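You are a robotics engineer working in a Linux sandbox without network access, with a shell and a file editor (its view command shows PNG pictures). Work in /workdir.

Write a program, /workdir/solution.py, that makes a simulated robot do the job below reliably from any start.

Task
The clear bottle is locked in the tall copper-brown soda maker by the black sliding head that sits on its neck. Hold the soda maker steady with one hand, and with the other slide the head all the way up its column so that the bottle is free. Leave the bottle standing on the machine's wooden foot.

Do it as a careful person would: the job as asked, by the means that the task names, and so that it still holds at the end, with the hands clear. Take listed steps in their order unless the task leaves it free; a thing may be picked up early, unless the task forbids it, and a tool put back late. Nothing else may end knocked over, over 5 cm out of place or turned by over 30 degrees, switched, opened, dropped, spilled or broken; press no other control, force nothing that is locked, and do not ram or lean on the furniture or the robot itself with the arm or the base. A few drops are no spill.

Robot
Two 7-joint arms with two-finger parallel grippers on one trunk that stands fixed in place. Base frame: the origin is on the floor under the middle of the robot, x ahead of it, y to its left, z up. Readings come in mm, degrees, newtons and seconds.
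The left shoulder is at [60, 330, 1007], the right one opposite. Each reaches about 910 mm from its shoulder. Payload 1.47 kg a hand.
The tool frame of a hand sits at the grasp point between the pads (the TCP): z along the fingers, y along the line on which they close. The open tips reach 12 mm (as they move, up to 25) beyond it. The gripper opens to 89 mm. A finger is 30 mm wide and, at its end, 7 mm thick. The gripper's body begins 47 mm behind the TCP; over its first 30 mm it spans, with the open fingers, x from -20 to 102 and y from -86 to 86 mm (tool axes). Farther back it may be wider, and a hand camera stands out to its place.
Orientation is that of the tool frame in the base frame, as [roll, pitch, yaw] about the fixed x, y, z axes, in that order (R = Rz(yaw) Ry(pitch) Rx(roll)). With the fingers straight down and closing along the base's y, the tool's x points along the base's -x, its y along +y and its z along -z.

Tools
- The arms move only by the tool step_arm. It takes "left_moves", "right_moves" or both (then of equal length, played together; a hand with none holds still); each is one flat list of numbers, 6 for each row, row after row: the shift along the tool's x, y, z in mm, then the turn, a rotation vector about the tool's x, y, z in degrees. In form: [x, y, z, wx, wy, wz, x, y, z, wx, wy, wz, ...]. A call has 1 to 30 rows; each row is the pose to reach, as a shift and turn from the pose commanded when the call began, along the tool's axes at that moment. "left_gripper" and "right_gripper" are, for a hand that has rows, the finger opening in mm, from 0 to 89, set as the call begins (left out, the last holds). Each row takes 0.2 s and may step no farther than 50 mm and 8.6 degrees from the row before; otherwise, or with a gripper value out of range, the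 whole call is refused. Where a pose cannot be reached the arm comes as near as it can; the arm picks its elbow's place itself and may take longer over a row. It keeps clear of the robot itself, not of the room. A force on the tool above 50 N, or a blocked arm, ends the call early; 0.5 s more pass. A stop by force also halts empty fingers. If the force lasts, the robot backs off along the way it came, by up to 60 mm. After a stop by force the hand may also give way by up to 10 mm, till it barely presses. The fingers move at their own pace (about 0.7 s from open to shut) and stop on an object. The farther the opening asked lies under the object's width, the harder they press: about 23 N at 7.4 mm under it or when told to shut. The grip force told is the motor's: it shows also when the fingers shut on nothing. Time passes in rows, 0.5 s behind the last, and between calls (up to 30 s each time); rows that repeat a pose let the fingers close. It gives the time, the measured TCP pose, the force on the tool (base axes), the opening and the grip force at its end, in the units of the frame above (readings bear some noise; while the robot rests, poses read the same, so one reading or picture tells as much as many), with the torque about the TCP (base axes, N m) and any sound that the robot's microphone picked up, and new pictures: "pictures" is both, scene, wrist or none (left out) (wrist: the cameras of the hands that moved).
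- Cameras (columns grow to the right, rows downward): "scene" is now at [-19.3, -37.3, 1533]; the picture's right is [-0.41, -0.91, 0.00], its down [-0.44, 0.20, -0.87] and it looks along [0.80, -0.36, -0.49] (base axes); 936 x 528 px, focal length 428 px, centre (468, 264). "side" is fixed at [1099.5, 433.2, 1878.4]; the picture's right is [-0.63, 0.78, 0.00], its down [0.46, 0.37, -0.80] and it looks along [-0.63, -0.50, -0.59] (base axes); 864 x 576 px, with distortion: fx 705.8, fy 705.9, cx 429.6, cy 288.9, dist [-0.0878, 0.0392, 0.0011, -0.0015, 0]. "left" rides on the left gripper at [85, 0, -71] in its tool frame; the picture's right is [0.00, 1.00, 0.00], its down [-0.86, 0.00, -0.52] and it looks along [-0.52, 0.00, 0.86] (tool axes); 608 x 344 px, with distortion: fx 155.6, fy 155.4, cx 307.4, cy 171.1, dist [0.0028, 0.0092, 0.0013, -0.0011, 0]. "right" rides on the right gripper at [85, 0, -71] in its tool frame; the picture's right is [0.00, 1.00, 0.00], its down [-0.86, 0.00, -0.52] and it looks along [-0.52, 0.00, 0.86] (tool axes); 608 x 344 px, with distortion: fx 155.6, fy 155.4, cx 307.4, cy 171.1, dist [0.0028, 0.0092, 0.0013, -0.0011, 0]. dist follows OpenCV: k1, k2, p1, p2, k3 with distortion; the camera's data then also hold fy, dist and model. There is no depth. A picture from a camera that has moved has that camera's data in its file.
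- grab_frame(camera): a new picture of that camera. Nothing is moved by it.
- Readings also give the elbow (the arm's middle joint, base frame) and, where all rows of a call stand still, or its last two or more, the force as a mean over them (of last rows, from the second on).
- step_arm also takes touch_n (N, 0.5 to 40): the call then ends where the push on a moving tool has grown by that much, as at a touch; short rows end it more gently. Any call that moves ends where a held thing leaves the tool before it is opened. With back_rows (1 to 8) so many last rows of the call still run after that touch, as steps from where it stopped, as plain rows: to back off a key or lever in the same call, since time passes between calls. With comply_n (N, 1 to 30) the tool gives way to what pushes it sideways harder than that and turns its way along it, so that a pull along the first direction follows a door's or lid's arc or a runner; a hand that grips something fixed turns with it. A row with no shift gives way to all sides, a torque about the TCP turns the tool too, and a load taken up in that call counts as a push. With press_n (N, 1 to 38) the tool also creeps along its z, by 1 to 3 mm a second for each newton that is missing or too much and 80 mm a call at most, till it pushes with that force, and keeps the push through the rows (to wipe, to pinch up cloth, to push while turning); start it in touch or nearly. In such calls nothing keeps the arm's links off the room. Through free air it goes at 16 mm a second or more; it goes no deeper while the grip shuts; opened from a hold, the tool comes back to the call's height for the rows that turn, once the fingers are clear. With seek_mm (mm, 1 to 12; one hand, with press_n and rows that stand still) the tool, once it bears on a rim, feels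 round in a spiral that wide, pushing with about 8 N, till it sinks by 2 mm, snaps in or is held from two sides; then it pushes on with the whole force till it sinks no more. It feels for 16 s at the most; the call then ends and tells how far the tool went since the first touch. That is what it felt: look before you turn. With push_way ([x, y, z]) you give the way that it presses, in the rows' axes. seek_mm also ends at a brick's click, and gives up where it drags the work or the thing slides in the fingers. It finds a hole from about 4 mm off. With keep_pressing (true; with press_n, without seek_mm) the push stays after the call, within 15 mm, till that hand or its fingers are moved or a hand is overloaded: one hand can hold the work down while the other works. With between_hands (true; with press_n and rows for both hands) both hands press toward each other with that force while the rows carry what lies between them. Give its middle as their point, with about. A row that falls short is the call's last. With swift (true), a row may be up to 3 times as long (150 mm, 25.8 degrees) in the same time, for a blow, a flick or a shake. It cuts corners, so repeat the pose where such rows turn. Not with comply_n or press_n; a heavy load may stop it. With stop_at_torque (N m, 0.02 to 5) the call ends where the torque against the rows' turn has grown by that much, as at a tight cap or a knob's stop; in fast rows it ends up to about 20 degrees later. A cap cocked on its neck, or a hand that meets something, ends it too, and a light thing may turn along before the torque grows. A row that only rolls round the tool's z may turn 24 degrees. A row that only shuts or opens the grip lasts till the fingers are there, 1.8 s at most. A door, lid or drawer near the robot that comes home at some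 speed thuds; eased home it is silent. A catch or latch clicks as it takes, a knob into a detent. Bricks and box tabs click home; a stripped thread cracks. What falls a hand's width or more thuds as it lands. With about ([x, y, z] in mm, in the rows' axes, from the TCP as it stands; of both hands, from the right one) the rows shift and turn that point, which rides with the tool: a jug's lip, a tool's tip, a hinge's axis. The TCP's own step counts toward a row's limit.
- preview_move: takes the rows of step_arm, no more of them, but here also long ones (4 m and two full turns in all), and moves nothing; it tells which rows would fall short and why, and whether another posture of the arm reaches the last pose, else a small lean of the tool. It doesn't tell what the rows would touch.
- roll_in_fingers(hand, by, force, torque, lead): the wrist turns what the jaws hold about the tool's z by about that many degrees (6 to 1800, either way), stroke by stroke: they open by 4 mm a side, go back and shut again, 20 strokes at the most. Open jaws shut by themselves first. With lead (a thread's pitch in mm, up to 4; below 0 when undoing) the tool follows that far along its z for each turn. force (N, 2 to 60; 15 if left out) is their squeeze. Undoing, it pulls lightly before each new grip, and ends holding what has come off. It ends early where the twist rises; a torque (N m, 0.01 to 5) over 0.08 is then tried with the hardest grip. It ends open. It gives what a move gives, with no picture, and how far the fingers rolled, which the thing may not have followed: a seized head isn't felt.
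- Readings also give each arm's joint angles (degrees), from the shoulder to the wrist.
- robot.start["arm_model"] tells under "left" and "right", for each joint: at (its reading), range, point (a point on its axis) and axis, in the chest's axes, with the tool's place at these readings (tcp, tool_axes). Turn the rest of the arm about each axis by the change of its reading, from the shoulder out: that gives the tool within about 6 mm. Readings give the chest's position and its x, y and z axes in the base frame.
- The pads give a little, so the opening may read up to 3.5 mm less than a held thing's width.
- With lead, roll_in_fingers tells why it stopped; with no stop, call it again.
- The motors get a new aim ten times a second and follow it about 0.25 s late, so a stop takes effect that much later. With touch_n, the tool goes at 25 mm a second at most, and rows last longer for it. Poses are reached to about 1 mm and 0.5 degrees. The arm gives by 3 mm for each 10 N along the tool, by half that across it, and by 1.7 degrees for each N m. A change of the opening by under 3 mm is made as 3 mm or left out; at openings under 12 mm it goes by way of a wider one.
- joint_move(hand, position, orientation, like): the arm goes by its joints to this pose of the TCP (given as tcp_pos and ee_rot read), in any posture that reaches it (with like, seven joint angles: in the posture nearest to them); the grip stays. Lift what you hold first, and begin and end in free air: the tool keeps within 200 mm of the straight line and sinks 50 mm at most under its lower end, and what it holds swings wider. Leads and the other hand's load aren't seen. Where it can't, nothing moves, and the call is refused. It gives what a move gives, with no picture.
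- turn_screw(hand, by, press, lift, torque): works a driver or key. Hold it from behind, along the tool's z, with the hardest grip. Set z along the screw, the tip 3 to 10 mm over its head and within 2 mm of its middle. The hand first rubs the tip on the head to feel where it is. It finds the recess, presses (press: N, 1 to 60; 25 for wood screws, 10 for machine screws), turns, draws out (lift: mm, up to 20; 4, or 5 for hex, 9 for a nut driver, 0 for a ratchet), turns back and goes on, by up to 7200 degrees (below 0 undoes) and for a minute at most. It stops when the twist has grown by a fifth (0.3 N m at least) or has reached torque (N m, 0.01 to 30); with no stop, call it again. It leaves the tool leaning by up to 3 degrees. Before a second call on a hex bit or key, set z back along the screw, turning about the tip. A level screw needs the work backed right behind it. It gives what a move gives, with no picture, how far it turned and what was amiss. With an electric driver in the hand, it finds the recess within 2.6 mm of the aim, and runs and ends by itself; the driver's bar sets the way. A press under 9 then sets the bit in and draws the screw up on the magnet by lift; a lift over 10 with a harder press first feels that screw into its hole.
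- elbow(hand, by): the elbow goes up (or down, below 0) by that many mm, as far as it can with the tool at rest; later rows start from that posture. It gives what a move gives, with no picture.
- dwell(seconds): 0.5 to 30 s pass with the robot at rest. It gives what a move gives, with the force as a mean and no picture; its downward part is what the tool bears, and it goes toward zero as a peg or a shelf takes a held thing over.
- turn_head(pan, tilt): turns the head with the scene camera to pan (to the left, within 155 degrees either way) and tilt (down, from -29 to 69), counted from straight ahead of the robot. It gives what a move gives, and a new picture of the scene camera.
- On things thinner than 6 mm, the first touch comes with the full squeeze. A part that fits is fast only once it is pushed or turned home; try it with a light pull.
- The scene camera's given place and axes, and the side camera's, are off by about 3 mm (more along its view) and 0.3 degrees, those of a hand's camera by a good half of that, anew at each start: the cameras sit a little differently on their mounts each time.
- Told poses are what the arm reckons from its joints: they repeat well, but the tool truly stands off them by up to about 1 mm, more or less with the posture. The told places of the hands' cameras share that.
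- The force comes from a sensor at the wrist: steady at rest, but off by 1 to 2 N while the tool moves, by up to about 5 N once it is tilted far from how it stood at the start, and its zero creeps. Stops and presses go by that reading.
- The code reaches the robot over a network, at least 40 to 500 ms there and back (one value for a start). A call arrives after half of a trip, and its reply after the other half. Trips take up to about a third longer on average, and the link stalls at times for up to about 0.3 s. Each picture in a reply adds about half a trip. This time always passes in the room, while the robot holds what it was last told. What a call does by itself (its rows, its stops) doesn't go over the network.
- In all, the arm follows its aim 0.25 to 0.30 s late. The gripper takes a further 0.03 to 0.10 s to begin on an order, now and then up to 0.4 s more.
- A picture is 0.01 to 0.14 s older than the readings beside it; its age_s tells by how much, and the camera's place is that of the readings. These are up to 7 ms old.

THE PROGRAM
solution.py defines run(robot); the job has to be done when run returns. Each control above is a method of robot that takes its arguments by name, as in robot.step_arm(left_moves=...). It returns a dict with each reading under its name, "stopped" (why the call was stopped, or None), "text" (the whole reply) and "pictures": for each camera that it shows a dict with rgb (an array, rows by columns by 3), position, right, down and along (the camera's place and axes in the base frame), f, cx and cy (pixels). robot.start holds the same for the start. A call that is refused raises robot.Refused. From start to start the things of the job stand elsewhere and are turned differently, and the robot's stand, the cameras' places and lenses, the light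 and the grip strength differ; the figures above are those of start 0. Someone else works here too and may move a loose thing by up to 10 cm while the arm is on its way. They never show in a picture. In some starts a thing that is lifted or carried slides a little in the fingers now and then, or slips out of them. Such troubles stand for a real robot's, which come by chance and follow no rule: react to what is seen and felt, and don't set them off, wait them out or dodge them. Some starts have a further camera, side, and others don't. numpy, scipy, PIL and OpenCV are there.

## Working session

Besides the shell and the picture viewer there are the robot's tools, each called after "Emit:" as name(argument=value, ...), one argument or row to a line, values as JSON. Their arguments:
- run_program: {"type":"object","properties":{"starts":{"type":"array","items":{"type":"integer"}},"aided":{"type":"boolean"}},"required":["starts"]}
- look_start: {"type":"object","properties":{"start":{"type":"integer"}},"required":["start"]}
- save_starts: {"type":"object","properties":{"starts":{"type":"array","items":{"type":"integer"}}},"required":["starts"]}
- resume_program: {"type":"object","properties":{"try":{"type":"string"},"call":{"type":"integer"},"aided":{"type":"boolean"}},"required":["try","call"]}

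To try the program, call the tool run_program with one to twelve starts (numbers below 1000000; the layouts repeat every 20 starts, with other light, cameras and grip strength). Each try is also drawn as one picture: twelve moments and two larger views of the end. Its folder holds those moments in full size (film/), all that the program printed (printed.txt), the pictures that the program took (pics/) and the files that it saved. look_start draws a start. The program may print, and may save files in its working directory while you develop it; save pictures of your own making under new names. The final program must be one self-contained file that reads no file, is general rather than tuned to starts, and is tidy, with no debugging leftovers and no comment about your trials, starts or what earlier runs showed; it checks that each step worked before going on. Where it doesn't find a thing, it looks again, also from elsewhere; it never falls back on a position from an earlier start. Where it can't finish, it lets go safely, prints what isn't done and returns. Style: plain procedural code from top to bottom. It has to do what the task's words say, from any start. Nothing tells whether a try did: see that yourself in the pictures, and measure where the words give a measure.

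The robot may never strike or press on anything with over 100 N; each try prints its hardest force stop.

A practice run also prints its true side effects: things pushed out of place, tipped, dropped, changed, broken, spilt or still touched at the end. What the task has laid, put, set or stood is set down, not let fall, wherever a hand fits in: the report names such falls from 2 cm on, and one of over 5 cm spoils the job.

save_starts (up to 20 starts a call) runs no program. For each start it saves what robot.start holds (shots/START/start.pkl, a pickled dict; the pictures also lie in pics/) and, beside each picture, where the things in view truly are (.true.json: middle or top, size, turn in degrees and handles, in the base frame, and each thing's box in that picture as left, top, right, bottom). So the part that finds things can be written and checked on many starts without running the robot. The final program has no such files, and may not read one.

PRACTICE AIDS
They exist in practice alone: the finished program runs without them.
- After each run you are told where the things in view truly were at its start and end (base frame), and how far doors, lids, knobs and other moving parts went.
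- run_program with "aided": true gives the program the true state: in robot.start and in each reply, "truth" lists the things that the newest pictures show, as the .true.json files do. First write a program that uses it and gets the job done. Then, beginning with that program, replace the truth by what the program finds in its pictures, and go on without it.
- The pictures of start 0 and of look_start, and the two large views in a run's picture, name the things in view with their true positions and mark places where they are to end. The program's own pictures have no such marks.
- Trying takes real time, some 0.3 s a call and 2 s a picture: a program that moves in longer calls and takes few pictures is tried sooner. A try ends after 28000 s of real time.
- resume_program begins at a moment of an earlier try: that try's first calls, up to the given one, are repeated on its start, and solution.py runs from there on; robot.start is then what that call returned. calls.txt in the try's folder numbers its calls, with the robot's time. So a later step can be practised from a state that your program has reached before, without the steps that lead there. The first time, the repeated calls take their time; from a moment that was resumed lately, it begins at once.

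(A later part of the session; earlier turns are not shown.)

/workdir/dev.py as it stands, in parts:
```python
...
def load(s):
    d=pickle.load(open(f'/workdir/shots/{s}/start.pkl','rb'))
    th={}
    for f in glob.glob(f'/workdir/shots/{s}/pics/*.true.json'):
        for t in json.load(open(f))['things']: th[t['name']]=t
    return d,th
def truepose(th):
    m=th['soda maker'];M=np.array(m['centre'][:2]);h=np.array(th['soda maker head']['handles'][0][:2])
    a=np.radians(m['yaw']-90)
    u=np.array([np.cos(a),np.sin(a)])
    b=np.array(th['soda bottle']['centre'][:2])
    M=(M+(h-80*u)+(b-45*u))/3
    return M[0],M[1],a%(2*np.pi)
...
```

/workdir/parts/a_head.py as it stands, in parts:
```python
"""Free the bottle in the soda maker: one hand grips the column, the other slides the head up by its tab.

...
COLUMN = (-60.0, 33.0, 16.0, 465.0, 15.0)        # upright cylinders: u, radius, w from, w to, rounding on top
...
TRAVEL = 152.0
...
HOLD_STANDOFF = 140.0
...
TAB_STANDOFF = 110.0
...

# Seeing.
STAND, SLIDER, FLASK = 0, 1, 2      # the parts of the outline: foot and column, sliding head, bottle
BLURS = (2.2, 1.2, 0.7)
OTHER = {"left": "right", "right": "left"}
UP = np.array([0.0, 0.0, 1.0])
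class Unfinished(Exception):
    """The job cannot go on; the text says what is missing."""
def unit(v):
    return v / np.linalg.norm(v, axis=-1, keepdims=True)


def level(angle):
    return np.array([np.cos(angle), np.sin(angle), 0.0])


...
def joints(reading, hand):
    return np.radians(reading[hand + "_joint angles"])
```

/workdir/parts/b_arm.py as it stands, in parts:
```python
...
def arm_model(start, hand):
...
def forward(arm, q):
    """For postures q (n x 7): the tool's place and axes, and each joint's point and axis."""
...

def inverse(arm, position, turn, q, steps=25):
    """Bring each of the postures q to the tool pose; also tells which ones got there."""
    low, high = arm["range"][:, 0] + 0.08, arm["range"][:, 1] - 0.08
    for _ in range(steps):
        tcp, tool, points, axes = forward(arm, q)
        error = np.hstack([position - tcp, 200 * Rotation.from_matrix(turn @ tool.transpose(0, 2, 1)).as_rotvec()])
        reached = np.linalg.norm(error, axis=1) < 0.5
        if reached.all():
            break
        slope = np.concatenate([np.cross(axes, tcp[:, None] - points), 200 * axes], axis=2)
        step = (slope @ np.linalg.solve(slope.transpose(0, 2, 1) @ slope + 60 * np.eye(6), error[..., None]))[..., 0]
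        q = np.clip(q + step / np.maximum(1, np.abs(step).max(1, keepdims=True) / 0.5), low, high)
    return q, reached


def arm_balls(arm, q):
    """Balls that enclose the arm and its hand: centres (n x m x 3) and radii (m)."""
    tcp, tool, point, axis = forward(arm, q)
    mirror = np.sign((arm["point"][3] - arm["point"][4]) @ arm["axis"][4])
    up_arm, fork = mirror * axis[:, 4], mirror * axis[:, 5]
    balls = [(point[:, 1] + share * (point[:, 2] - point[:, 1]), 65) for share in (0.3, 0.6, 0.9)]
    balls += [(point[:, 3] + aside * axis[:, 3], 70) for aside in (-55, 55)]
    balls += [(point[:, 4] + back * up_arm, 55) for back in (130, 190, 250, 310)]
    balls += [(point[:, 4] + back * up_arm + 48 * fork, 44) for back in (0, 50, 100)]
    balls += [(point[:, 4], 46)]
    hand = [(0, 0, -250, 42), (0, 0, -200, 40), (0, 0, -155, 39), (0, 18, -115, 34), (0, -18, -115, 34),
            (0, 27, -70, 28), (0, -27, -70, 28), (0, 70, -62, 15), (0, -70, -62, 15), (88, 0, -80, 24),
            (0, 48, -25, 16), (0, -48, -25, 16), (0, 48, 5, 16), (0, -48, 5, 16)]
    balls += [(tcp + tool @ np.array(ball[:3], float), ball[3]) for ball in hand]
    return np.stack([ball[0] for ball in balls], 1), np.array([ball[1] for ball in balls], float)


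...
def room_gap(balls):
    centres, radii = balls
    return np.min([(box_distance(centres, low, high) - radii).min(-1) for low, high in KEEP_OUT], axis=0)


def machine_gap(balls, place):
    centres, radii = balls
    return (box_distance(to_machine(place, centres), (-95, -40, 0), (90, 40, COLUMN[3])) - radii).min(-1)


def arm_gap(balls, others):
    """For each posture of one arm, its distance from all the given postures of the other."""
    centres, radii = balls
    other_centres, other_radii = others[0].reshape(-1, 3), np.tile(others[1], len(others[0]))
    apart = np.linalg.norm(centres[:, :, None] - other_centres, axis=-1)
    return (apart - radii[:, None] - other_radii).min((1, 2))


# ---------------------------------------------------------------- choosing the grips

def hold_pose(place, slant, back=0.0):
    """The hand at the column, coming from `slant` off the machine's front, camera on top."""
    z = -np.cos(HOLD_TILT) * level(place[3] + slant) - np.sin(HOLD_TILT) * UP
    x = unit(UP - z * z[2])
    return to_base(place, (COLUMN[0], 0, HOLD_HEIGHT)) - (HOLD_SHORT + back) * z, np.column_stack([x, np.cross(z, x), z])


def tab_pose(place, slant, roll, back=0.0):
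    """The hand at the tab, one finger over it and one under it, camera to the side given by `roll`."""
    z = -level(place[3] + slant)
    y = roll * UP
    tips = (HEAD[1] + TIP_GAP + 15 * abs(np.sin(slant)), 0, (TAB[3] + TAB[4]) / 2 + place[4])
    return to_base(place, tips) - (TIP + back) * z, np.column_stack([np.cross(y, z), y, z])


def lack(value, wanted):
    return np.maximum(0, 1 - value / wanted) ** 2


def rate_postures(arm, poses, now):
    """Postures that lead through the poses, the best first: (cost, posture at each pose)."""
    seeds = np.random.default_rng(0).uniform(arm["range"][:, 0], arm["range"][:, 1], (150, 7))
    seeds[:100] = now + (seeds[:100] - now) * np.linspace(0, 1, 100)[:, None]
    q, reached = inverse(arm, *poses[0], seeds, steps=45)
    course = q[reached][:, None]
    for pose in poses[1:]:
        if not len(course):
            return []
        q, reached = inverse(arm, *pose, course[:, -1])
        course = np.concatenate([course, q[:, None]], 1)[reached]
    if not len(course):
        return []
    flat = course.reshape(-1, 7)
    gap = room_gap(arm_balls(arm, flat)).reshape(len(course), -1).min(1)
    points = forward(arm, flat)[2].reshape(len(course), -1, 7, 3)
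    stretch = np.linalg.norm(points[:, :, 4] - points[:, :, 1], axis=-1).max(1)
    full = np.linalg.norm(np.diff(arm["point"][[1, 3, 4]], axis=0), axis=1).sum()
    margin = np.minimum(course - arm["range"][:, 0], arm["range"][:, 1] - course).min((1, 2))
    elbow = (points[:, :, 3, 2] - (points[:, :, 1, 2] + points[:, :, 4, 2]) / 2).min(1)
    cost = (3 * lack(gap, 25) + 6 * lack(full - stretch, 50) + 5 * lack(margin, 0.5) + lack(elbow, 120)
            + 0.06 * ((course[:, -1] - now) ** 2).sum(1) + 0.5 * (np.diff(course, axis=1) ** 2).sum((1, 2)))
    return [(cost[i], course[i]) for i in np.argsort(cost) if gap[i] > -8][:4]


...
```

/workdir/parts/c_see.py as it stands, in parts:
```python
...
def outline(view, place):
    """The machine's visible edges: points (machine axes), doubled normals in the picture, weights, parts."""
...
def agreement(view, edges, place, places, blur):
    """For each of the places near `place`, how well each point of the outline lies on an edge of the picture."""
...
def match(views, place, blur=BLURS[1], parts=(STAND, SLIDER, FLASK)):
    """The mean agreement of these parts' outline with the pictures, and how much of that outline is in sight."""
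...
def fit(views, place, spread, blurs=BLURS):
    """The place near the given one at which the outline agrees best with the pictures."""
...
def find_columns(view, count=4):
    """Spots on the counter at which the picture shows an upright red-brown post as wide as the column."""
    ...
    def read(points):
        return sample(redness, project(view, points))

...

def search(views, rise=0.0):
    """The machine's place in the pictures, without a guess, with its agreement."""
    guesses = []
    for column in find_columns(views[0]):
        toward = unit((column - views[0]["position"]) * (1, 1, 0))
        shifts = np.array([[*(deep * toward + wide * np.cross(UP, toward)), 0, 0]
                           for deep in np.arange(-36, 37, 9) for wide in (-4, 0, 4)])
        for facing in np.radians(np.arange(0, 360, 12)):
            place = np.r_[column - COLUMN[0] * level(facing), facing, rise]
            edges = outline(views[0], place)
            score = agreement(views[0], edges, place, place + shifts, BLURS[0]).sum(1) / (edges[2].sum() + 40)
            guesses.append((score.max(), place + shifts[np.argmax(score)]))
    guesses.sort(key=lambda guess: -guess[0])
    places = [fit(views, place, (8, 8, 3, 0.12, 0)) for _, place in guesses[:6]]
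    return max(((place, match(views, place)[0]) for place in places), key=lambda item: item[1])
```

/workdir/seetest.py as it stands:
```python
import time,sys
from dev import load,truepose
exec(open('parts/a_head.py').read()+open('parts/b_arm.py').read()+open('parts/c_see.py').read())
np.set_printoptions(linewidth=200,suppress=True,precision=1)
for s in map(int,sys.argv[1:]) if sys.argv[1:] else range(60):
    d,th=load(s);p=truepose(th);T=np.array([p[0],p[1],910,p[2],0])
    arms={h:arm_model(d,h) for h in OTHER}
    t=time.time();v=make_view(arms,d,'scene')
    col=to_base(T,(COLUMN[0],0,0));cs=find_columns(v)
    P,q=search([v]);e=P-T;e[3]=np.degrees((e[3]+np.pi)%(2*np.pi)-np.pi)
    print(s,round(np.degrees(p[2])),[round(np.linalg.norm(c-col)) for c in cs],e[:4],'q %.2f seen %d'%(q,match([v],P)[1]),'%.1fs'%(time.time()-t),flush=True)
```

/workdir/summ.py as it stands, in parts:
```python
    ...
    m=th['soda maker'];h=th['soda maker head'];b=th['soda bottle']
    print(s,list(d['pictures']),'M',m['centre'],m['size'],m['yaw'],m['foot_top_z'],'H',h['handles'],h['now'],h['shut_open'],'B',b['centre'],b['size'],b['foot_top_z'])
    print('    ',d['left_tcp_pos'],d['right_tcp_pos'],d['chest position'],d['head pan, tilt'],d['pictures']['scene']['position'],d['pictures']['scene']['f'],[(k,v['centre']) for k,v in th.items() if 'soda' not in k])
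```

```bash
cd /workdir && python - <<'E'
from dev import *
import collections
print(collections.Counter((tuple(th['soda maker']['size']),th['soda maker head']['now'],tuple(th['soda maker head']['shut_open']),th['soda maker head']['handles'][0][2]) for th in (load(s)[1] for s in range(60))))
s=open('parts/b_arm.py').read()
a=s.index('def inverse');b=s.index('def arm_balls')
s=s[:a]+'''def inverse(arm, position, turn, q, steps):
    """Bring the postures q to the tool poses by the least motion, as the arm does; also tells each one's miss."""
    low, high = arm["range"][:, 0] + 0.05, arm["range"][:, 1] - 0.05
    for left in range(steps, -1, -1):
        tcp, tool, points, axes = forward(arm, q)
        spin = Rotation.from_matrix(turn @ tool.transpose(0, 2, 1)).as_rotvec()
        error = np.hstack([position - tcp, 200 * spin])
        if not left:
            return q, np.linalg.norm(error, axis=1)
        slope = np.concatenate([np.cross(axes, tcp[:, None] - points), 200 * axes], axis=2)
        step = (slope @ np.linalg.solve(slope.transpose(0, 2, 1) @ slope + 60 * np.eye(6), error[..., None]))[..., 0]
        q = np.clip(q + step / np.maximum(1, np.abs(step).max(1, keepdims=True) / 0.5), low, high)


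'''+s[b:]
a=s.index('def arm_gap');b=s.index('# ---------------------------------------------------------------- choosing')
s=s[:a]+'''def ball_gap(balls, others):
    """For each posture's balls, their distance from the other balls (the same for all, or a set for each)."""
    (centres, radii), (other_centres, other_radii) = balls, others
    square = ((centres ** 2).sum(-1)[..., None] + (other_centres ** 2).sum(-1)[:, None]
              - 2 * centres @ other_centres.transpose(0, 2, 1))
    return (np.sqrt(np.maximum(square, 0)) - radii[:, None] - other_radii).min((1, 2))


def own_gap(balls):
    """The distance of the hand from its own upper arm."""
    centres, radii = balls
    return ball_gap((centres[:, 13:], radii[13:]), (centres[:, :5], radii[:5]))


'''+s[b:]
a=s.index('def rate_postures')
s=s[:a]+'''def hold_options(place, hand):
    """The ways of taking the column, each with its price and the tool's poses from the standoff on."""
    options = []
    for degrees, price in ((70, 2.0), (75, 0.9), (82, 0.3), (90, 0.0), (100, 0.0), (112, 0.1), (125, 0.2)):
        slant = np.radians(degrees if hand == "right" else -degrees)
        options.append({"cost": price, "slant": slant,
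                        "poses": [hold_pose(place, slant, back) for back in np.linspace(HOLD_STANDOFF, 0, 4)]})
    return options


def tab_options(place):
    """The ways of taking the tab, each with its price and the tool's poses in, up and out again."""
    options = []
    course = ((place[4], TAB_STANDOFF), (place[4], TAB_STANDOFF / 2), (place[4], 0), ((place[4] + TRAVEL) / 2, 0),
              (TRAVEL + 12, 0), (TRAVEL, TAB_STANDOFF))
    for degrees in (0, -12, 12, -24, 24, -36, 36):
        for roll in (1, -1):
            slant = np.radians(degrees)
            options.append({"cost": (degrees / 20) ** 2, "slant": slant, "roll": roll,
                            "poses": [tab_pose(np.r_[place[:4], rise], slant, roll, back) for rise, back in course]})
    return options


def draft_ways(arm, now, positions, turns, rng):
    """Bent curves in joint space from the posture `now` to the given tool poses, and each one's pose number."""
    which = np.arange(900) % len(positions)
    seeds = rng.uniform(arm["range"][:, 0], arm["range"][:, 1], (len(which), 7))
    goals, miss = inverse(arm, positions[which], turns[which], now + (seeds - now) * rng.random((len(which), 1)), 30)
    odds = (miss < 1) * np.exp(-0.08 * ((goals - now) ** 2).sum(1) - lack(room_gap(arm_balls(arm, goals)), 25))
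    if not odds.any():
        return None, None
    drawn = rng.choice(len(goals), 700, p=odds / odds.sum())
    share = np.linspace(0, 1, WAY_STEPS + 1)[:, None]
    bend = rng.normal(size=(2, len(drawn), 1, 7)) * np.linspace(0, 0.9, len(drawn))[:, None, None]
    bulge = np.sin(np.pi * share) * (bend[0] + 0.5 * bend[1] * np.cos(np.pi * share))
    return now + share * (goals[drawn, None] - now) + bulge, which[drawn]


def rate_ways(arms, reading, hand, options, place, seed=0):
    """The options that the hand can carry out, the best first, each with a clear way to its first pose."""
    arm, now = arms[hand], joints(reading, hand)
    positions, turns = (np.array([[pose[i] for pose in option["poses"]] for option in options]) for i in (0, 1))
    curves, which = draft_ways(arm, now, positions[:, 0], turns[:, 0], np.random.default_rng(seed))
    if curves is None:
        return []
    count = len(curves)
    tcp, tool = forward(arm, curves.reshape(-1, 7))[:2]
    positions = np.concatenate([tcp.reshape(count, -1, 3), positions[which, 1:]], 1)
    turns = np.concatenate([tool.reshape(count, -1, 3, 3), turns[which, 1:]], 1)

    # The arm picks its elbow's place itself, so each way is judged by the postures that it would really take.
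    course, miss = [curves[:, 0]], np.zeros(count)
    for k in range(1, positions.shape[1]):
        q, missed = inverse(arm, positions[:, k], turns[:, k], course[-1], 2 if k < WAY_STEPS else 5)
        course.append(q)
        miss = np.maximum(miss, missed)
    kept = np.flatnonzero(miss < 3)
    if not len(kept):
        return []
    course = np.stack(course, 1)[kept]
    shape, flat = course.shape[:2], course.reshape(-1, 7)
    balls, others = arm_balls(arm, flat), arm_balls(arms[OTHER[hand]], joints(reading, OTHER[hand])[None])
    room, machine, other, own = (gap.reshape(shape) for gap in (
        room_gap(balls), machine_gap(balls, place), ball_gap(balls, others), own_gap(balls)))
    points = forward(arm, flat)[2].reshape(*shape, 7, 3)
    full = np.linalg.norm(np.diff(arm["point"][[1, 3, 4]], axis=0), axis=1).sum()
    spare = full - np.linalg.norm(points[:, :, 4] - points[:, :, 1], axis=-1)
    margin = np.minimum(course - arm["range"][:, 0], arm["range"][:, 1] - course).min(2)
    elbow = points[:, :, 3, 2] - (points[:, :, 1, 2] + points[:, :, 4, 2]) / 2
    strides = np.abs(np.diff(course, axis=1)).max(2)

    def shortfall(gap, wanted):
        """By how much the way comes nearer than wanted; near its ends, nearer than it stands there."""
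        ramp = 6 * np.arange(WAY_STEPS + 1) - 6
        needed = np.minimum(wanted, np.minimum(gap[:, :1] + ramp, gap[:, WAY_STEPS, None] + ramp[::-1]))
        return np.maximum(0, needed - gap[:, :WAY_STEPS + 1]).max(1)

    work = np.s_[:, WAY_STEPS:]
    short = np.max([shortfall(room, 45), shortfall(machine, 110) / 2, shortfall(other, 70), shortfall(own, 50)], axis=0)
    cost = (3 * lack(room[work].min(1), 25) + 6 * lack(spare[work].min(1), 50) + 5 * lack(margin[work].min(1), 0.5)
            + lack(elbow[work].min(1), 120) + 3 * lack(other[work].min(1), 60) + 3 * lack(own[work].min(1), 50)
            + 3 * lack(margin[:, 3:].min(1), 0.3) + 2 * lack(spare.min(1), 40) + (short / 12) ** 2
            + 0.2 * strides.sum(1) + 2 * (strides ** 2).sum(1) + [options[i]["cost"] for i in which[kept]])
    safe = (short < 25) & (room[work].min(1) > -8) & (other[work].min(1) > 0)
    return [{**options[which[kept[i]]], "cost": cost[i], "work": course[i, WAY_STEPS:],
             "way": (positions[kept[i], :WAY_STEPS + 1], turns[kept[i], :WAY_STEPS + 1])}
            for i in np.argsort(cost) if safe[i]]


def choose_hold(arms, reading, place):
    """The hand that takes the column and how, such that the other hand is left a good way to the tab."""
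    for seed in range(3):
        pairs = []
        for hand, lifter in OTHER.items():
            holds = rate_ways(arms, reading, hand, hold_options(place, hand), place, seed)
            for hold in list({hold["slant"]: hold for hold in holds[::-1]}.values()):
                holding = {**reading, hand + "_joint angles": np.degrees(hold["work"][-1])}
                pairs.append((hold["cost"], hand, hold, holding))
        best = (np.inf, None, None)
        for cost, hand, hold, holding in sorted(pairs, key=lambda pair: pair[0])[:6]:
            if cost + 1.5 < best[0]:
                lifts = rate_ways(arms, holding, OTHER[hand], tab_options(place), place, seed)
                if lifts and cost + lifts[0]["cost"] < best[0]:
                    best = (cost + lifts[0]["cost"], hand, hold)
        if best[1]:
            return best[1:]
    raise Unfinished("the hands cannot reach both the column and the tab")
'''
open('parts/b_arm.py','w').write(s)
s=open('parts/a_head.py').read()
s=s.replace('\n# Seeing.','WAY_STEPS = 26            # poses on the way to a standoff\n\n# Seeing.')
open('parts/a_head.py','w').write(s)
s=open('parts/c_see.py').read()
a=s.index('def search')
s=s[:a]+'''def search(views, rise=0.0):
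    """The machine's place in the pictures, without a guess."""
    guesses = []
    for column in find_columns(views[0]):
        toward = unit((column - views[0]["position"]) * (1, 1, 0))
        shifts = np.array([[*(deep * toward + wide * np.cross(UP, toward)), 0, 0]
                           for deep in np.arange(-36, 37, 9) for wide in (-4, 0, 4)])
        for facing in np.radians(np.arange(0, 360, 12)):
            place = np.r_[column - COLUMN[0] * level(facing), facing, rise]
            edges = outline(views[0], place)
            score = agreement(views[0], edges, place, place + shifts, BLURS[0]).sum(1) - 0.1 * edges[2].sum()
            guesses.append((score.max(), place + shifts[np.argmax(score)]))
    guesses.sort(key=lambda guess: -guess[0])
    places = [fit(views, place, (8, 8, 3, 0.12, 0)) for _, place in guesses[:6]]
    return max(places, key=lambda place: (match(views, place)[0] - 0.2) * match(views, place)[1])
'''
open('parts/c_see.py','w').write(s)
E
sed -i 's/P,q=search(\[v\]);/P=search([v]);q=match([v],P)[0];/' seetest.py
cat > plantest.py <<'E'
import time,sys
from dev import load,truepose
exec(open('parts/a_head.py').read()+open('parts/b_arm.py').read())
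np.set_printoptions(linewidth=200,suppress=True)
def info(arms,d,h,w,place):
    arm=arms[h];q=w['work'];b=arm_balls(arm,q);pts=forward(arm,q)[2]
    full = np.linalg.norm(np.diff(arm["point"][[1, 3, 4]], axis=0), axis=1).sum()
    return '%s c%.1f sl%d room%d spare%d marg%d oth%d len%d'%(h[0],w['cost'],np.degrees(w['slant']).round(),room_gap(b).min(),full-np.linalg.norm(pts[:,4]-pts[:,1],axis=1).max(),np.degrees(np.minimum(q-arm['range'][:,0],arm['range'][:,1]-q).min()),ball_gap(b,arm_balls(arms[OTHER[h]],joints(d,OTHER[h])[None])).min(),np.linalg.norm(np.diff(w['way'][0],axis=0),axis=1).sum())
for s in map(int,sys.argv[1:]) if sys.argv[1:] else range(20):
    d,th=load(s%60);p=truepose(th);place=np.array([p[0],p[1],910,p[2],0])
    if s>=60:
        g=np.random.default_rng(s);place[:3]+=level(g.uniform(0,6.3))*100
    arms={h:arm_model(d,h) for h in OTHER}
    t=time.time()
    try: h,hold=choose_hold(arms,d,place)
    except Unfinished as e: print(s,place[:2].round(),round(np.degrees(p[2])),e,flush=True);continue
    t1=time.time()-t
    r={**d,h+'_joint angles':np.degrees(hold['work'][-1])}
    L=rate_ways(arms,r,OTHER[h],tab_options(place),place)
    print(s,place[:2].round(),round(np.degrees(p[2])),info(arms,d,h,hold,place),'|',L and info(arms,r,OTHER[h],L[0],place),len(L),'%.1f %.1f'%(t1,time.time()-t-t1),flush=True)
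E
export OMP_NUM_THREADS=1 OPENBLAS_NUM_THREADS=1; (python plantest.py > /tmp/s1.txt 2>&1 & python seetest.py 4 5 12 24 25 32 44 45 52 > /tmp/s2.txt; wait); cat /tmp/s1.txt /tmp/s2.txt
```

```text
Counter({((120.0, 200.0, 468.0), 152.0, (0.0, 155.0), 1168.0): 60})
0 [ 748. -217.] 152 r c4.4 sl82 room7 spare89 marg47 oth573 len832 | l c3.6 sl-12 room31 spare56 marg50 oth68 len1029 31 3.4 0.5
1 [ 739. -113.] 171 r c3.3 sl75 room7 spare58 marg28 oth553 len458 | l c2.4 sl12 room60 spare56 marg70 oth53 len614 102 2.8 0.7
2 [617. -37.] 157 r c2.1 sl100 room7 spare133 marg43 oth427 len466 | l c2.4 sl12 room65 spare188 marg33 oth77 len563 149 5.8 0.9
3 [782. -13.] 165 r c5.9 sl75 room7 spare23 marg54 oth371 len534 | l c3.2 sl12 room21 spare90 marg52 oth39 len576 137 2.8 0.8
4 [664. -79.] 102 r c1.6 sl90 room21 spare250 marg30 oth387 len1065 | l c1.6 sl0 room49 spare80 marg58 oth74 len1050 194 2.3 1.2
5 [630. -68.] 251 l c1.4 sl-100 room32 spare220 marg34 oth299 len804 | r c1.4 sl0 room63 spare138 marg60 oth75 len399 244 2.7 1.0
6 [728. -76.] 151 r c2.3 sl90 room7 spare87 marg31 oth522 len476 | l c2.9 sl0 room31 spare139 marg40 oth74 len1081 195 5.2 0.9
7 [ 609. -162.] 197 l c4.0 sl-90 room7 spare101 marg14 oth293 len419 | r c4.4 sl12 room65 spare231 marg16 oth76 len852 91 7.5 0.8
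8 [618. -23.] 183 r c2.5 sl82 room7 spare96 marg32 oth406 len434 | l c1.7 sl0 room66 spare155 marg49 oth63 len528 118 5.8 0.8
9 [ 739. -193.] 181 r c7.0 sl70 room7 spare32 marg62 oth537 len473 | l c4.4 sl-12 room61 spare30 marg61 oth50 len675 56 2.4 0.5
10 [753. -84.] 141 r c2.4 sl100 room7 spare72 marg30 oth548 len507 | l c2.9 sl-12 room26 spare88 marg44 oth78 len800 162 5.3 0.8
11 [ 683. -132.] 196 l c6.0 sl-82 room7 spare63 marg9 oth358 len728 | r c2.9 sl12 room58 spare201 marg26 oth68 len557 118 4.2 0.8
12 [ 668. -134.] 224 l c3.6 sl-100 room7 spare91 marg61 oth206 len1046 | r c2.1 sl0 room63 spare193 marg35 oth75 len786 101 4.3 0.7
13 [724. -63.] 142 r c2.4 sl100 room7 spare89 marg30 oth515 len407 | l c3.1 sl-12 room25 spare130 marg32 oth78 len541 189 5.6 0.8
14 [674. -44.] 157 r c2.2 sl100 room7 spare82 marg31 oth471 len432 | l c2.6 sl12 room63 spare150 marg41 oth77 len548 180 4.2 0.9
15 [ 771. -122.] 129 r c2.4 sl112 room7 spare63 marg32 oth587 len453 | l c3.8 sl-12 room9 spare48 marg51 oth82 len797 152 4.8 0.7
16 [ 707. -119.] 133 r c2.3 sl112 room7 spare106 marg44 oth546 len393 | l c2.8 sl-12 room16 spare123 marg32 oth82 len824 251 6.0 0.9
17 [ 711. -240.] 187 r c12.0 sl70 room7 spare7 marg43 oth404 len1042 | l c8.3 sl-36 room63 spare34 marg32 oth22 len2072 6 2.3 0.7
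18 [701. -92.] 141 r c2.3 sl100 room7 spare119 marg43 oth521 len453 | l c2.9 sl-12 room63 spare116 marg41 oth78 len800 237 5.2 1.1
19 [707. -89.] 166 r c2.4 sl90 room7 spare53 marg27 oth522 len440 | l c2.3 sl12 room63 spare98 marg60 oth76 len584 169 3.0 0.8
4 102 [72, 27, 23, 133] [-5.2  4.3  2.   0.1] q 0.59 seen 304 4.6s
5 251 [41, 32, 80, 137] [-5.   5.2 -0.4 -1.5] q 0.62 seen 303 4.4s
12 224 [70, 22, 28, 142] [ 4.4 -9.3 -0.2  0.1] q 0.58 seen 301 4.1s
24 102 [71, 23, 38, 133] [-1.1  2.4  2.   0.4] q 0.56 seen 302 4.4s
25 251 [33, 65, 17, 80] [-1.8 -3.2  2.3 -1.1] q 0.60 seen 304 4.3s
32 224 [34, 63, 82, 16] [-0.4  0.6  3.6  0. ] q 0.54 seen 301 4.4s
44 102 [71, 26, 132, 22] [-4.9 -0.5  3.2 -0.1] q 0.57 seen 304 4.0s
45 251 [29, 19, 68, 125] [ 2.2 -2.9 -1.9 -1.4] q 0.60 seen 303 4.4s
52 224 [34, 131, 51, 83] [ 0.5 -1.   5.6  0. ] q 0.60 seen 302 4.1s
```

```bash
cd /workdir && cat > /tmp/p17.py <<'E'
import sys
sys.argv=[sys.argv[0]]+sys.argv[1:]
src=open('plantest.py').read()
exec(src[:src.index('for s in map')])
for s in map(int,sys.argv[1:]):
    d,th=load(s);p=truepose(th);place=np.array([p[0],p[1],910,p[2],0]);arms={h:arm_model(d,h) for h in OTHER}
    print(s,place,d['left_joint angles'],d['right_joint angles'])
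    for h in OTHER:
      for seed in (0,1):
        H=rate_ways(arms,d,h,hold_options(place,h),place,seed)
        for hold in {x['slant']:x for x in H[::-1]}.values():
            r={**d,h+'_joint angles':np.degrees(hold['work'][-1])}
            L=rate_ways(arms,r,OTHER[h],tab_options(place),place,seed)
            print(seed,len(H),info(arms,d,h,hold,place),np.degrees(hold['work'][-1]).round(),'|',L and (info(arms,r,OTHER[h],L[0],place),L[0]['roll']),len(L))
print(np.degrees(arms['left']['range']).T)
E
PYTHONPATH=/workdir python /tmp/p17.py 17 9 11
```

```text
Traceback (most recent call last):
  File "/tmp/p17.py", line 4, in <module>
    exec(src[:src.index('for s in map')])
    ~~~~^^^^^^^^^^^^^^^^^^^^^^^^^^^^^^^^^
  File "<string>", line 2, in <module>
  File "/workdir/dev.py", line 2, in <module>
    import numpy as np, cv2
ModuleNotFoundError: No module named 'cv2'
```

```bash
cd /workdir && echo $PYTHONPATH; cp /tmp/p17.py p17.py; python p17.py 17 9 11
```

```text
17 [ 711.35608965 -240.25544402  910.            3.2637657     0.        ] [-77.3, -25.9, 51.4, 84.2, 21.5, 111.3, 159.1] [80.3, -48.1, -32.4, 97.7, -28.1, 122.2, -138.6]
0 8 r c12.0 sl70 room7 spare7 marg43 oth404 len1042 [  -3.   46.  -18.   56.   90.   93. -101.] | ('l c8.3 sl-36 room63 spare34 marg32 oth22 len2072', -1) 6
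1 4 r c11.0 sl70 room7 spare8 marg44 oth385 len877 [   6.   50.  -39.   56.  105.  101. -100.] | ('l c9.9 sl-36 room63 spare34 marg33 oth7 len828', -1) 4
9 [ 738.99365396 -193.2728164   910.            3.15904595    0.        ] [102.4, -43.0, -51.2, 81.7, -38.8, 121.9, -142.9] [-51.4, -37.4, 25.5, 99.6, 16.7, 114.1, 156.2]
0 168 r c11.2 sl75 room6 spare7 marg43 oth539 len669 [-23.  55.  39.  48.  48.  70. -92.] | ('l c4.3 sl-12 room61 spare30 marg61 oth57 len675', -1) 58
0 168 r c7.0 sl70 room7 spare32 marg62 oth537 len473 [-20.  46.  26.  59.  63.  67. -97.] | ('l c4.4 sl-12 room61 spare30 marg61 oth50 len675', -1) 56
1 193 r c11.2 sl75 room5 spare7 marg43 oth539 len639 [-24.  56.  40.  48.  47.  70. -91.] | ('l c4.3 sl-12 room54 spare31 marg61 oth57 len575', -1) 51
1 193 r c6.8 sl70 room7 spare36 marg30 oth537 len1064 [ 145.  -57. -118.   62.   31.   55.  -88.] | ('l c4.4 sl-12 room40 spare31 marg62 oth50 len753', -1) 54
11 [ 683.05257066 -131.51511017  910.            3.42084533    0.        ] [102.4, -43.0, -51.1, 81.6, -38.8, 121.9, -142.9] [-51.4, -37.4, 25.5, 99.6, 16.7, 114.0, 156.2]
0 159 l c9.7 sl-70 room7 spare79 marg5 oth340 len416 [ 170.  -56. -117.   81.  -25.   -5.  -25.] | ('r c3.0 sl12 room58 spare201 marg26 oth50 len557', -1) 118
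0 159 l c6.8 sl-75 room7 spare60 marg62 oth210 len1130 [ 52.  40. -38.  73. 113.  43. -99.] | ('r c2.9 sl12 room58 spare201 marg26 oth57 len557', -1) 111
0 159 l c6.4 sl-90 room7 spare46 marg7 oth369 len477 [167. -71. -97.  67. -14.  25. -58.] | ('r c2.9 sl12 room58 spare201 marg26 oth76 len557', -1) 118
0 159 l c6.0 sl-82 room7 spare63 marg9 oth358 len728 [ 165.  -68. -100.   74.  -22.   13.  -46.] | ('r c2.9 sl12 room58 spare201 marg26 oth68 len557', -1) 118
0 159 l c10.2 sl-100 room7 spare12 marg48 oth290 len1308 [ 37.  60. -51.  45. 120.  80. -90.] | ('r c2.9 sl12 room58 spare201 marg26 oth78 len557', -1) 116
1 186 l c9.6 sl-70 room7 spare79 marg5 oth340 len452 [ 170.  -56. -117.   80.  -26.   -5.  -24.] | ('r c3.3 sl12 room63 spare195 marg28 oth50 len896', -1) 110
1 186 l c7.0 sl-75 room7 spare74 marg8 oth350 len448 [ 167.  -62. -108.   78.  -25.    2.  -34.] | ('r c3.3 sl12 room63 spare195 marg28 oth57 len896', -1) 110
1 186 l c6.5 sl-90 room7 spare46 marg7 oth369 len425 [167. -70. -98.  67. -11.  25. -60.] | ('r c3.3 sl12 room63 spare195 marg28 oth76 len896', -1) 110
1 186 l c6.0 sl-82 room7 spare63 marg9 oth358 len485 [ 166.  -68. -101.   74.  -20.   12.  -47.] | ('r c3.3 sl12 room63 spare195 marg28 oth68 len896', -1) 110
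1 186 l c8.0 sl-100 room7 spare12 marg48 oth288 len911 [ 38.  61. -53.  46. 122.  81. -90.] | ('r c3.3 sl12 room63 spare195 marg28 oth78 len896', -1) 104
0 170 r c9.4 sl70 room7 spare18 marg53 oth451 len723 [-30.  55.  58.  62.  35.  66. -92.] | ('l c2.4 sl-12 room63 spare47 marg70 oth50 len713', -1) 79
1 212 r c9.5 sl70 room7 spare17 marg52 oth451 len592 [-24.  49.  44.  61.  49.  71. -96.] | ('l c2.4 sl-12 room63 spare47 marg70 oth50 len642', -1) 85
[[-175. -116. -175.   -3. -175.  -95. -175.]
 [ 175.  118.  175.  181.  175.  178.  175.]]
```

```bash
cd /workdir && cat > p17b.py <<'E'
import sys
src=open('plantest.py').read()
exec(src[:src.index('for s in map')])
s=int(sys.argv[1])
d,th=load(s);p=truepose(th);place=np.array([p[0],p[1],910,p[2],0]);arms={h:arm_model(d,h) for h in OTHER}
rng=np.random.default_rng(0)
for h in OTHER:
    arm=arms[h];full = np.linalg.norm(np.diff(arm["point"][[1, 3, 4]], axis=0), axis=1).sum();print(h,full,np.linalg.norm(arm['tcp']-arm['point'][4]))
    def rep(name,poses):
        o=[]
        for pose in poses:
            q,m=inverse(arm,*pose,rng.uniform(arm["range"][:,0],arm["range"][:,1],(200,7)),50);q=q[m<1]
            if not len(q): o.append('-');continue
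            pts=forward(arm,q)[2];mg=np.degrees(np.minimum(q-arm['range'][:,0],arm['range'][:,1]-q).min(1));rg=room_gap(arm_balls(arm,q))
            o.append('n%d sp%d mg%d room%d'%(len(q),(full-np.linalg.norm(pts[:,4]-pts[:,1],axis=1)).max(),mg.max(),rg.max()))
        print('  ',name,o)
    for op in hold_options(place,h)[:3]: rep(np.degrees(op['slant']).round(),op['poses'])
    for op in tab_options(place): rep((np.degrees(op['slant']).round(),op['roll']),[op['poses'][i] for i in (0,2,4,5)])
E
python p17b.py 17
```

```text
left 648.8742027290896 258.2620955541094
   -70.0 ['n66 sp93 mg79 room36', 'n64 sp60 mg71 room26', 'n63 sp24 mg57 room16', '-']
   -75.0 ['n53 sp76 mg77 room36', 'n61 sp46 mg67 room26', 'n52 sp14 mg50 room16', '-']
   -82.0 ['n65 sp46 mg66 room36', 'n65 sp22 mg54 room26', '-', '-']
   (np.float64(0.0), 1) ['n63 sp47 mg24 room71', 'n40 sp15 mg25 room63', '-', '-']
   (np.float64(0.0), -1) ['n89 sp47 mg66 room71', 'n76 sp15 mg50 room63', '-', '-']
   (np.float64(-12.0), 1) ['n81 sp115 mg29 room73', 'n75 sp57 mg31 room63', 'n47 sp1 mg32 room146', 'n40 sp59 mg40 room135']
   (np.float64(-12.0), -1) ['n71 sp115 mg80 room73', 'n86 sp57 mg69 room63', 'n77 sp1 mg34 room146', 'n83 sp59 mg72 room182']
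   (np.float64(12.0), 1) ['-', '-', '-', '-']
   (np.float64(12.0), -1) ['-', '-', '-', '-']
   (np.float64(-24.0), 1) ['n113 sp168 mg61 room71', 'n78 sp86 mg43 room63', 'n46 sp30 mg52 room148', 'n54 sp109 mg55 room111']
   (np.float64(-24.0), -1) ['n125 sp168 mg75 room71', 'n79 sp86 mg76 room63', 'n72 sp30 mg60 room148', 'n72 sp110 mg86 room194']
   (np.float64(24.0), 1) ['-', '-', '-', '-']
   (np.float64(24.0), -1) ['-', '-', '-', '-']
   (np.float64(-36.0), 1) ['n110 sp200 mg64 room66', 'n124 sp101 mg69 room63', 'n58 sp47 mg65 room148', 'n112 sp142 mg76 room179']
   (np.float64(-36.0), -1) ['n110 sp200 mg65 room66', 'n129 sp100 mg69 room63', 'n65 sp46 mg69 room148', 'n117 sp142 mg87 room216']
   (np.float64(36.0), 1) ['-', '-', '-', '-']
   (np.float64(36.0), -1) ['-', '-', '-', '-']
right 648.7386546027326 258.25005324297615
   70.0 ['n76 sp12 mg47 room21', 'n63 sp22 mg55 room16', 'n78 sp30 mg60 room10', 'n69 sp34 mg61 room7']
   75.0 ['-', '-', 'n83 sp4 mg39 room-1', 'n68 sp12 mg47 room7']
   82.0 ['-', '-', '-', '-']
   (np.float64(0.0), 1) ['n97 sp429 mg28 room71', 'n109 sp325 mg39 room63', 'n105 sp247 mg62 room143', 'n89 sp337 mg52 room218']
   (np.float64(0.0), -1) ['n106 sp429 mg29 room71', 'n91 sp325 mg39 room63', 'n105 sp249 mg62 room143', 'n86 sp337 mg49 room218']
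   (np.float64(-12.0), 1) ['n92 sp422 mg33 room73', 'n91 sp326 mg41 room63', 'n97 sp246 mg66 room146', 'n100 sp327 mg55 room218']
   (np.float64(-12.0), -1) ['n110 sp422 mg34 room73', 'n108 sp326 mg41 room63', 'n90 sp245 mg66 room146', 'n89 sp327 mg55 room218']
   (np.float64(12.0), 1) ['n108 sp425 mg33 room69', 'n114 sp327 mg41 room63', 'n95 sp247 mg65 room145', 'n95 sp330 mg55 room217']
   (np.float64(12.0), -1) ['n112 sp424 mg33 room69', 'n105 sp327 mg40 room63', 'n114 sp247 mg64 room145', 'n106 sp330 mg51 room217']
   (np.float64(-24.0), 1) ['n118 sp390 mg42 room71', 'n100 sp316 mg52 room63', 'n124 sp233 mg66 room148', 'n113 sp298 mg51 room210']
   (np.float64(-24.0), -1) ['n116 sp389 mg44 room71', 'n117 sp316 mg47 room63', 'n88 sp233 mg62 room148', 'n92 sp297 mg56 room217']
   (np.float64(24.0), 1) ['n106 sp397 mg43 room65', 'n106 sp319 mg50 room63', 'n85 sp236 mg61 room146', 'n97 sp304 mg61 room215']
   (np.float64(24.0), -1) ['n99 sp397 mg42 room65', 'n88 sp319 mg50 room63', 'n102 sp236 mg66 room146', 'n112 sp304 mg50 room215']
   (np.float64(-36.0), 1) ['n116 sp333 mg43 room66', 'n114 sp290 mg53 room63', 'n106 sp208 mg70 room148', 'n116 sp250 mg60 room202']
   (np.float64(-36.0), -1) ['n116 sp333 mg54 room66', 'n118 sp290 mg63 room63', 'n105 sp208 mg53 room148', 'n102 sp250 mg44 room187']
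   (np.float64(36.0), 1) ['n125 sp344 mg57 room63', 'n118 sp296 mg58 room63', 'n106 sp212 mg55 room146', 'n86 sp259 mg47 room204']
   (np.float64(36.0), -1) ['n126 sp344 mg41 room63', 'n117 sp295 mg53 room63', 'n83 sp212 mg69 room146', 'n113 sp259 mg58 room204']
```

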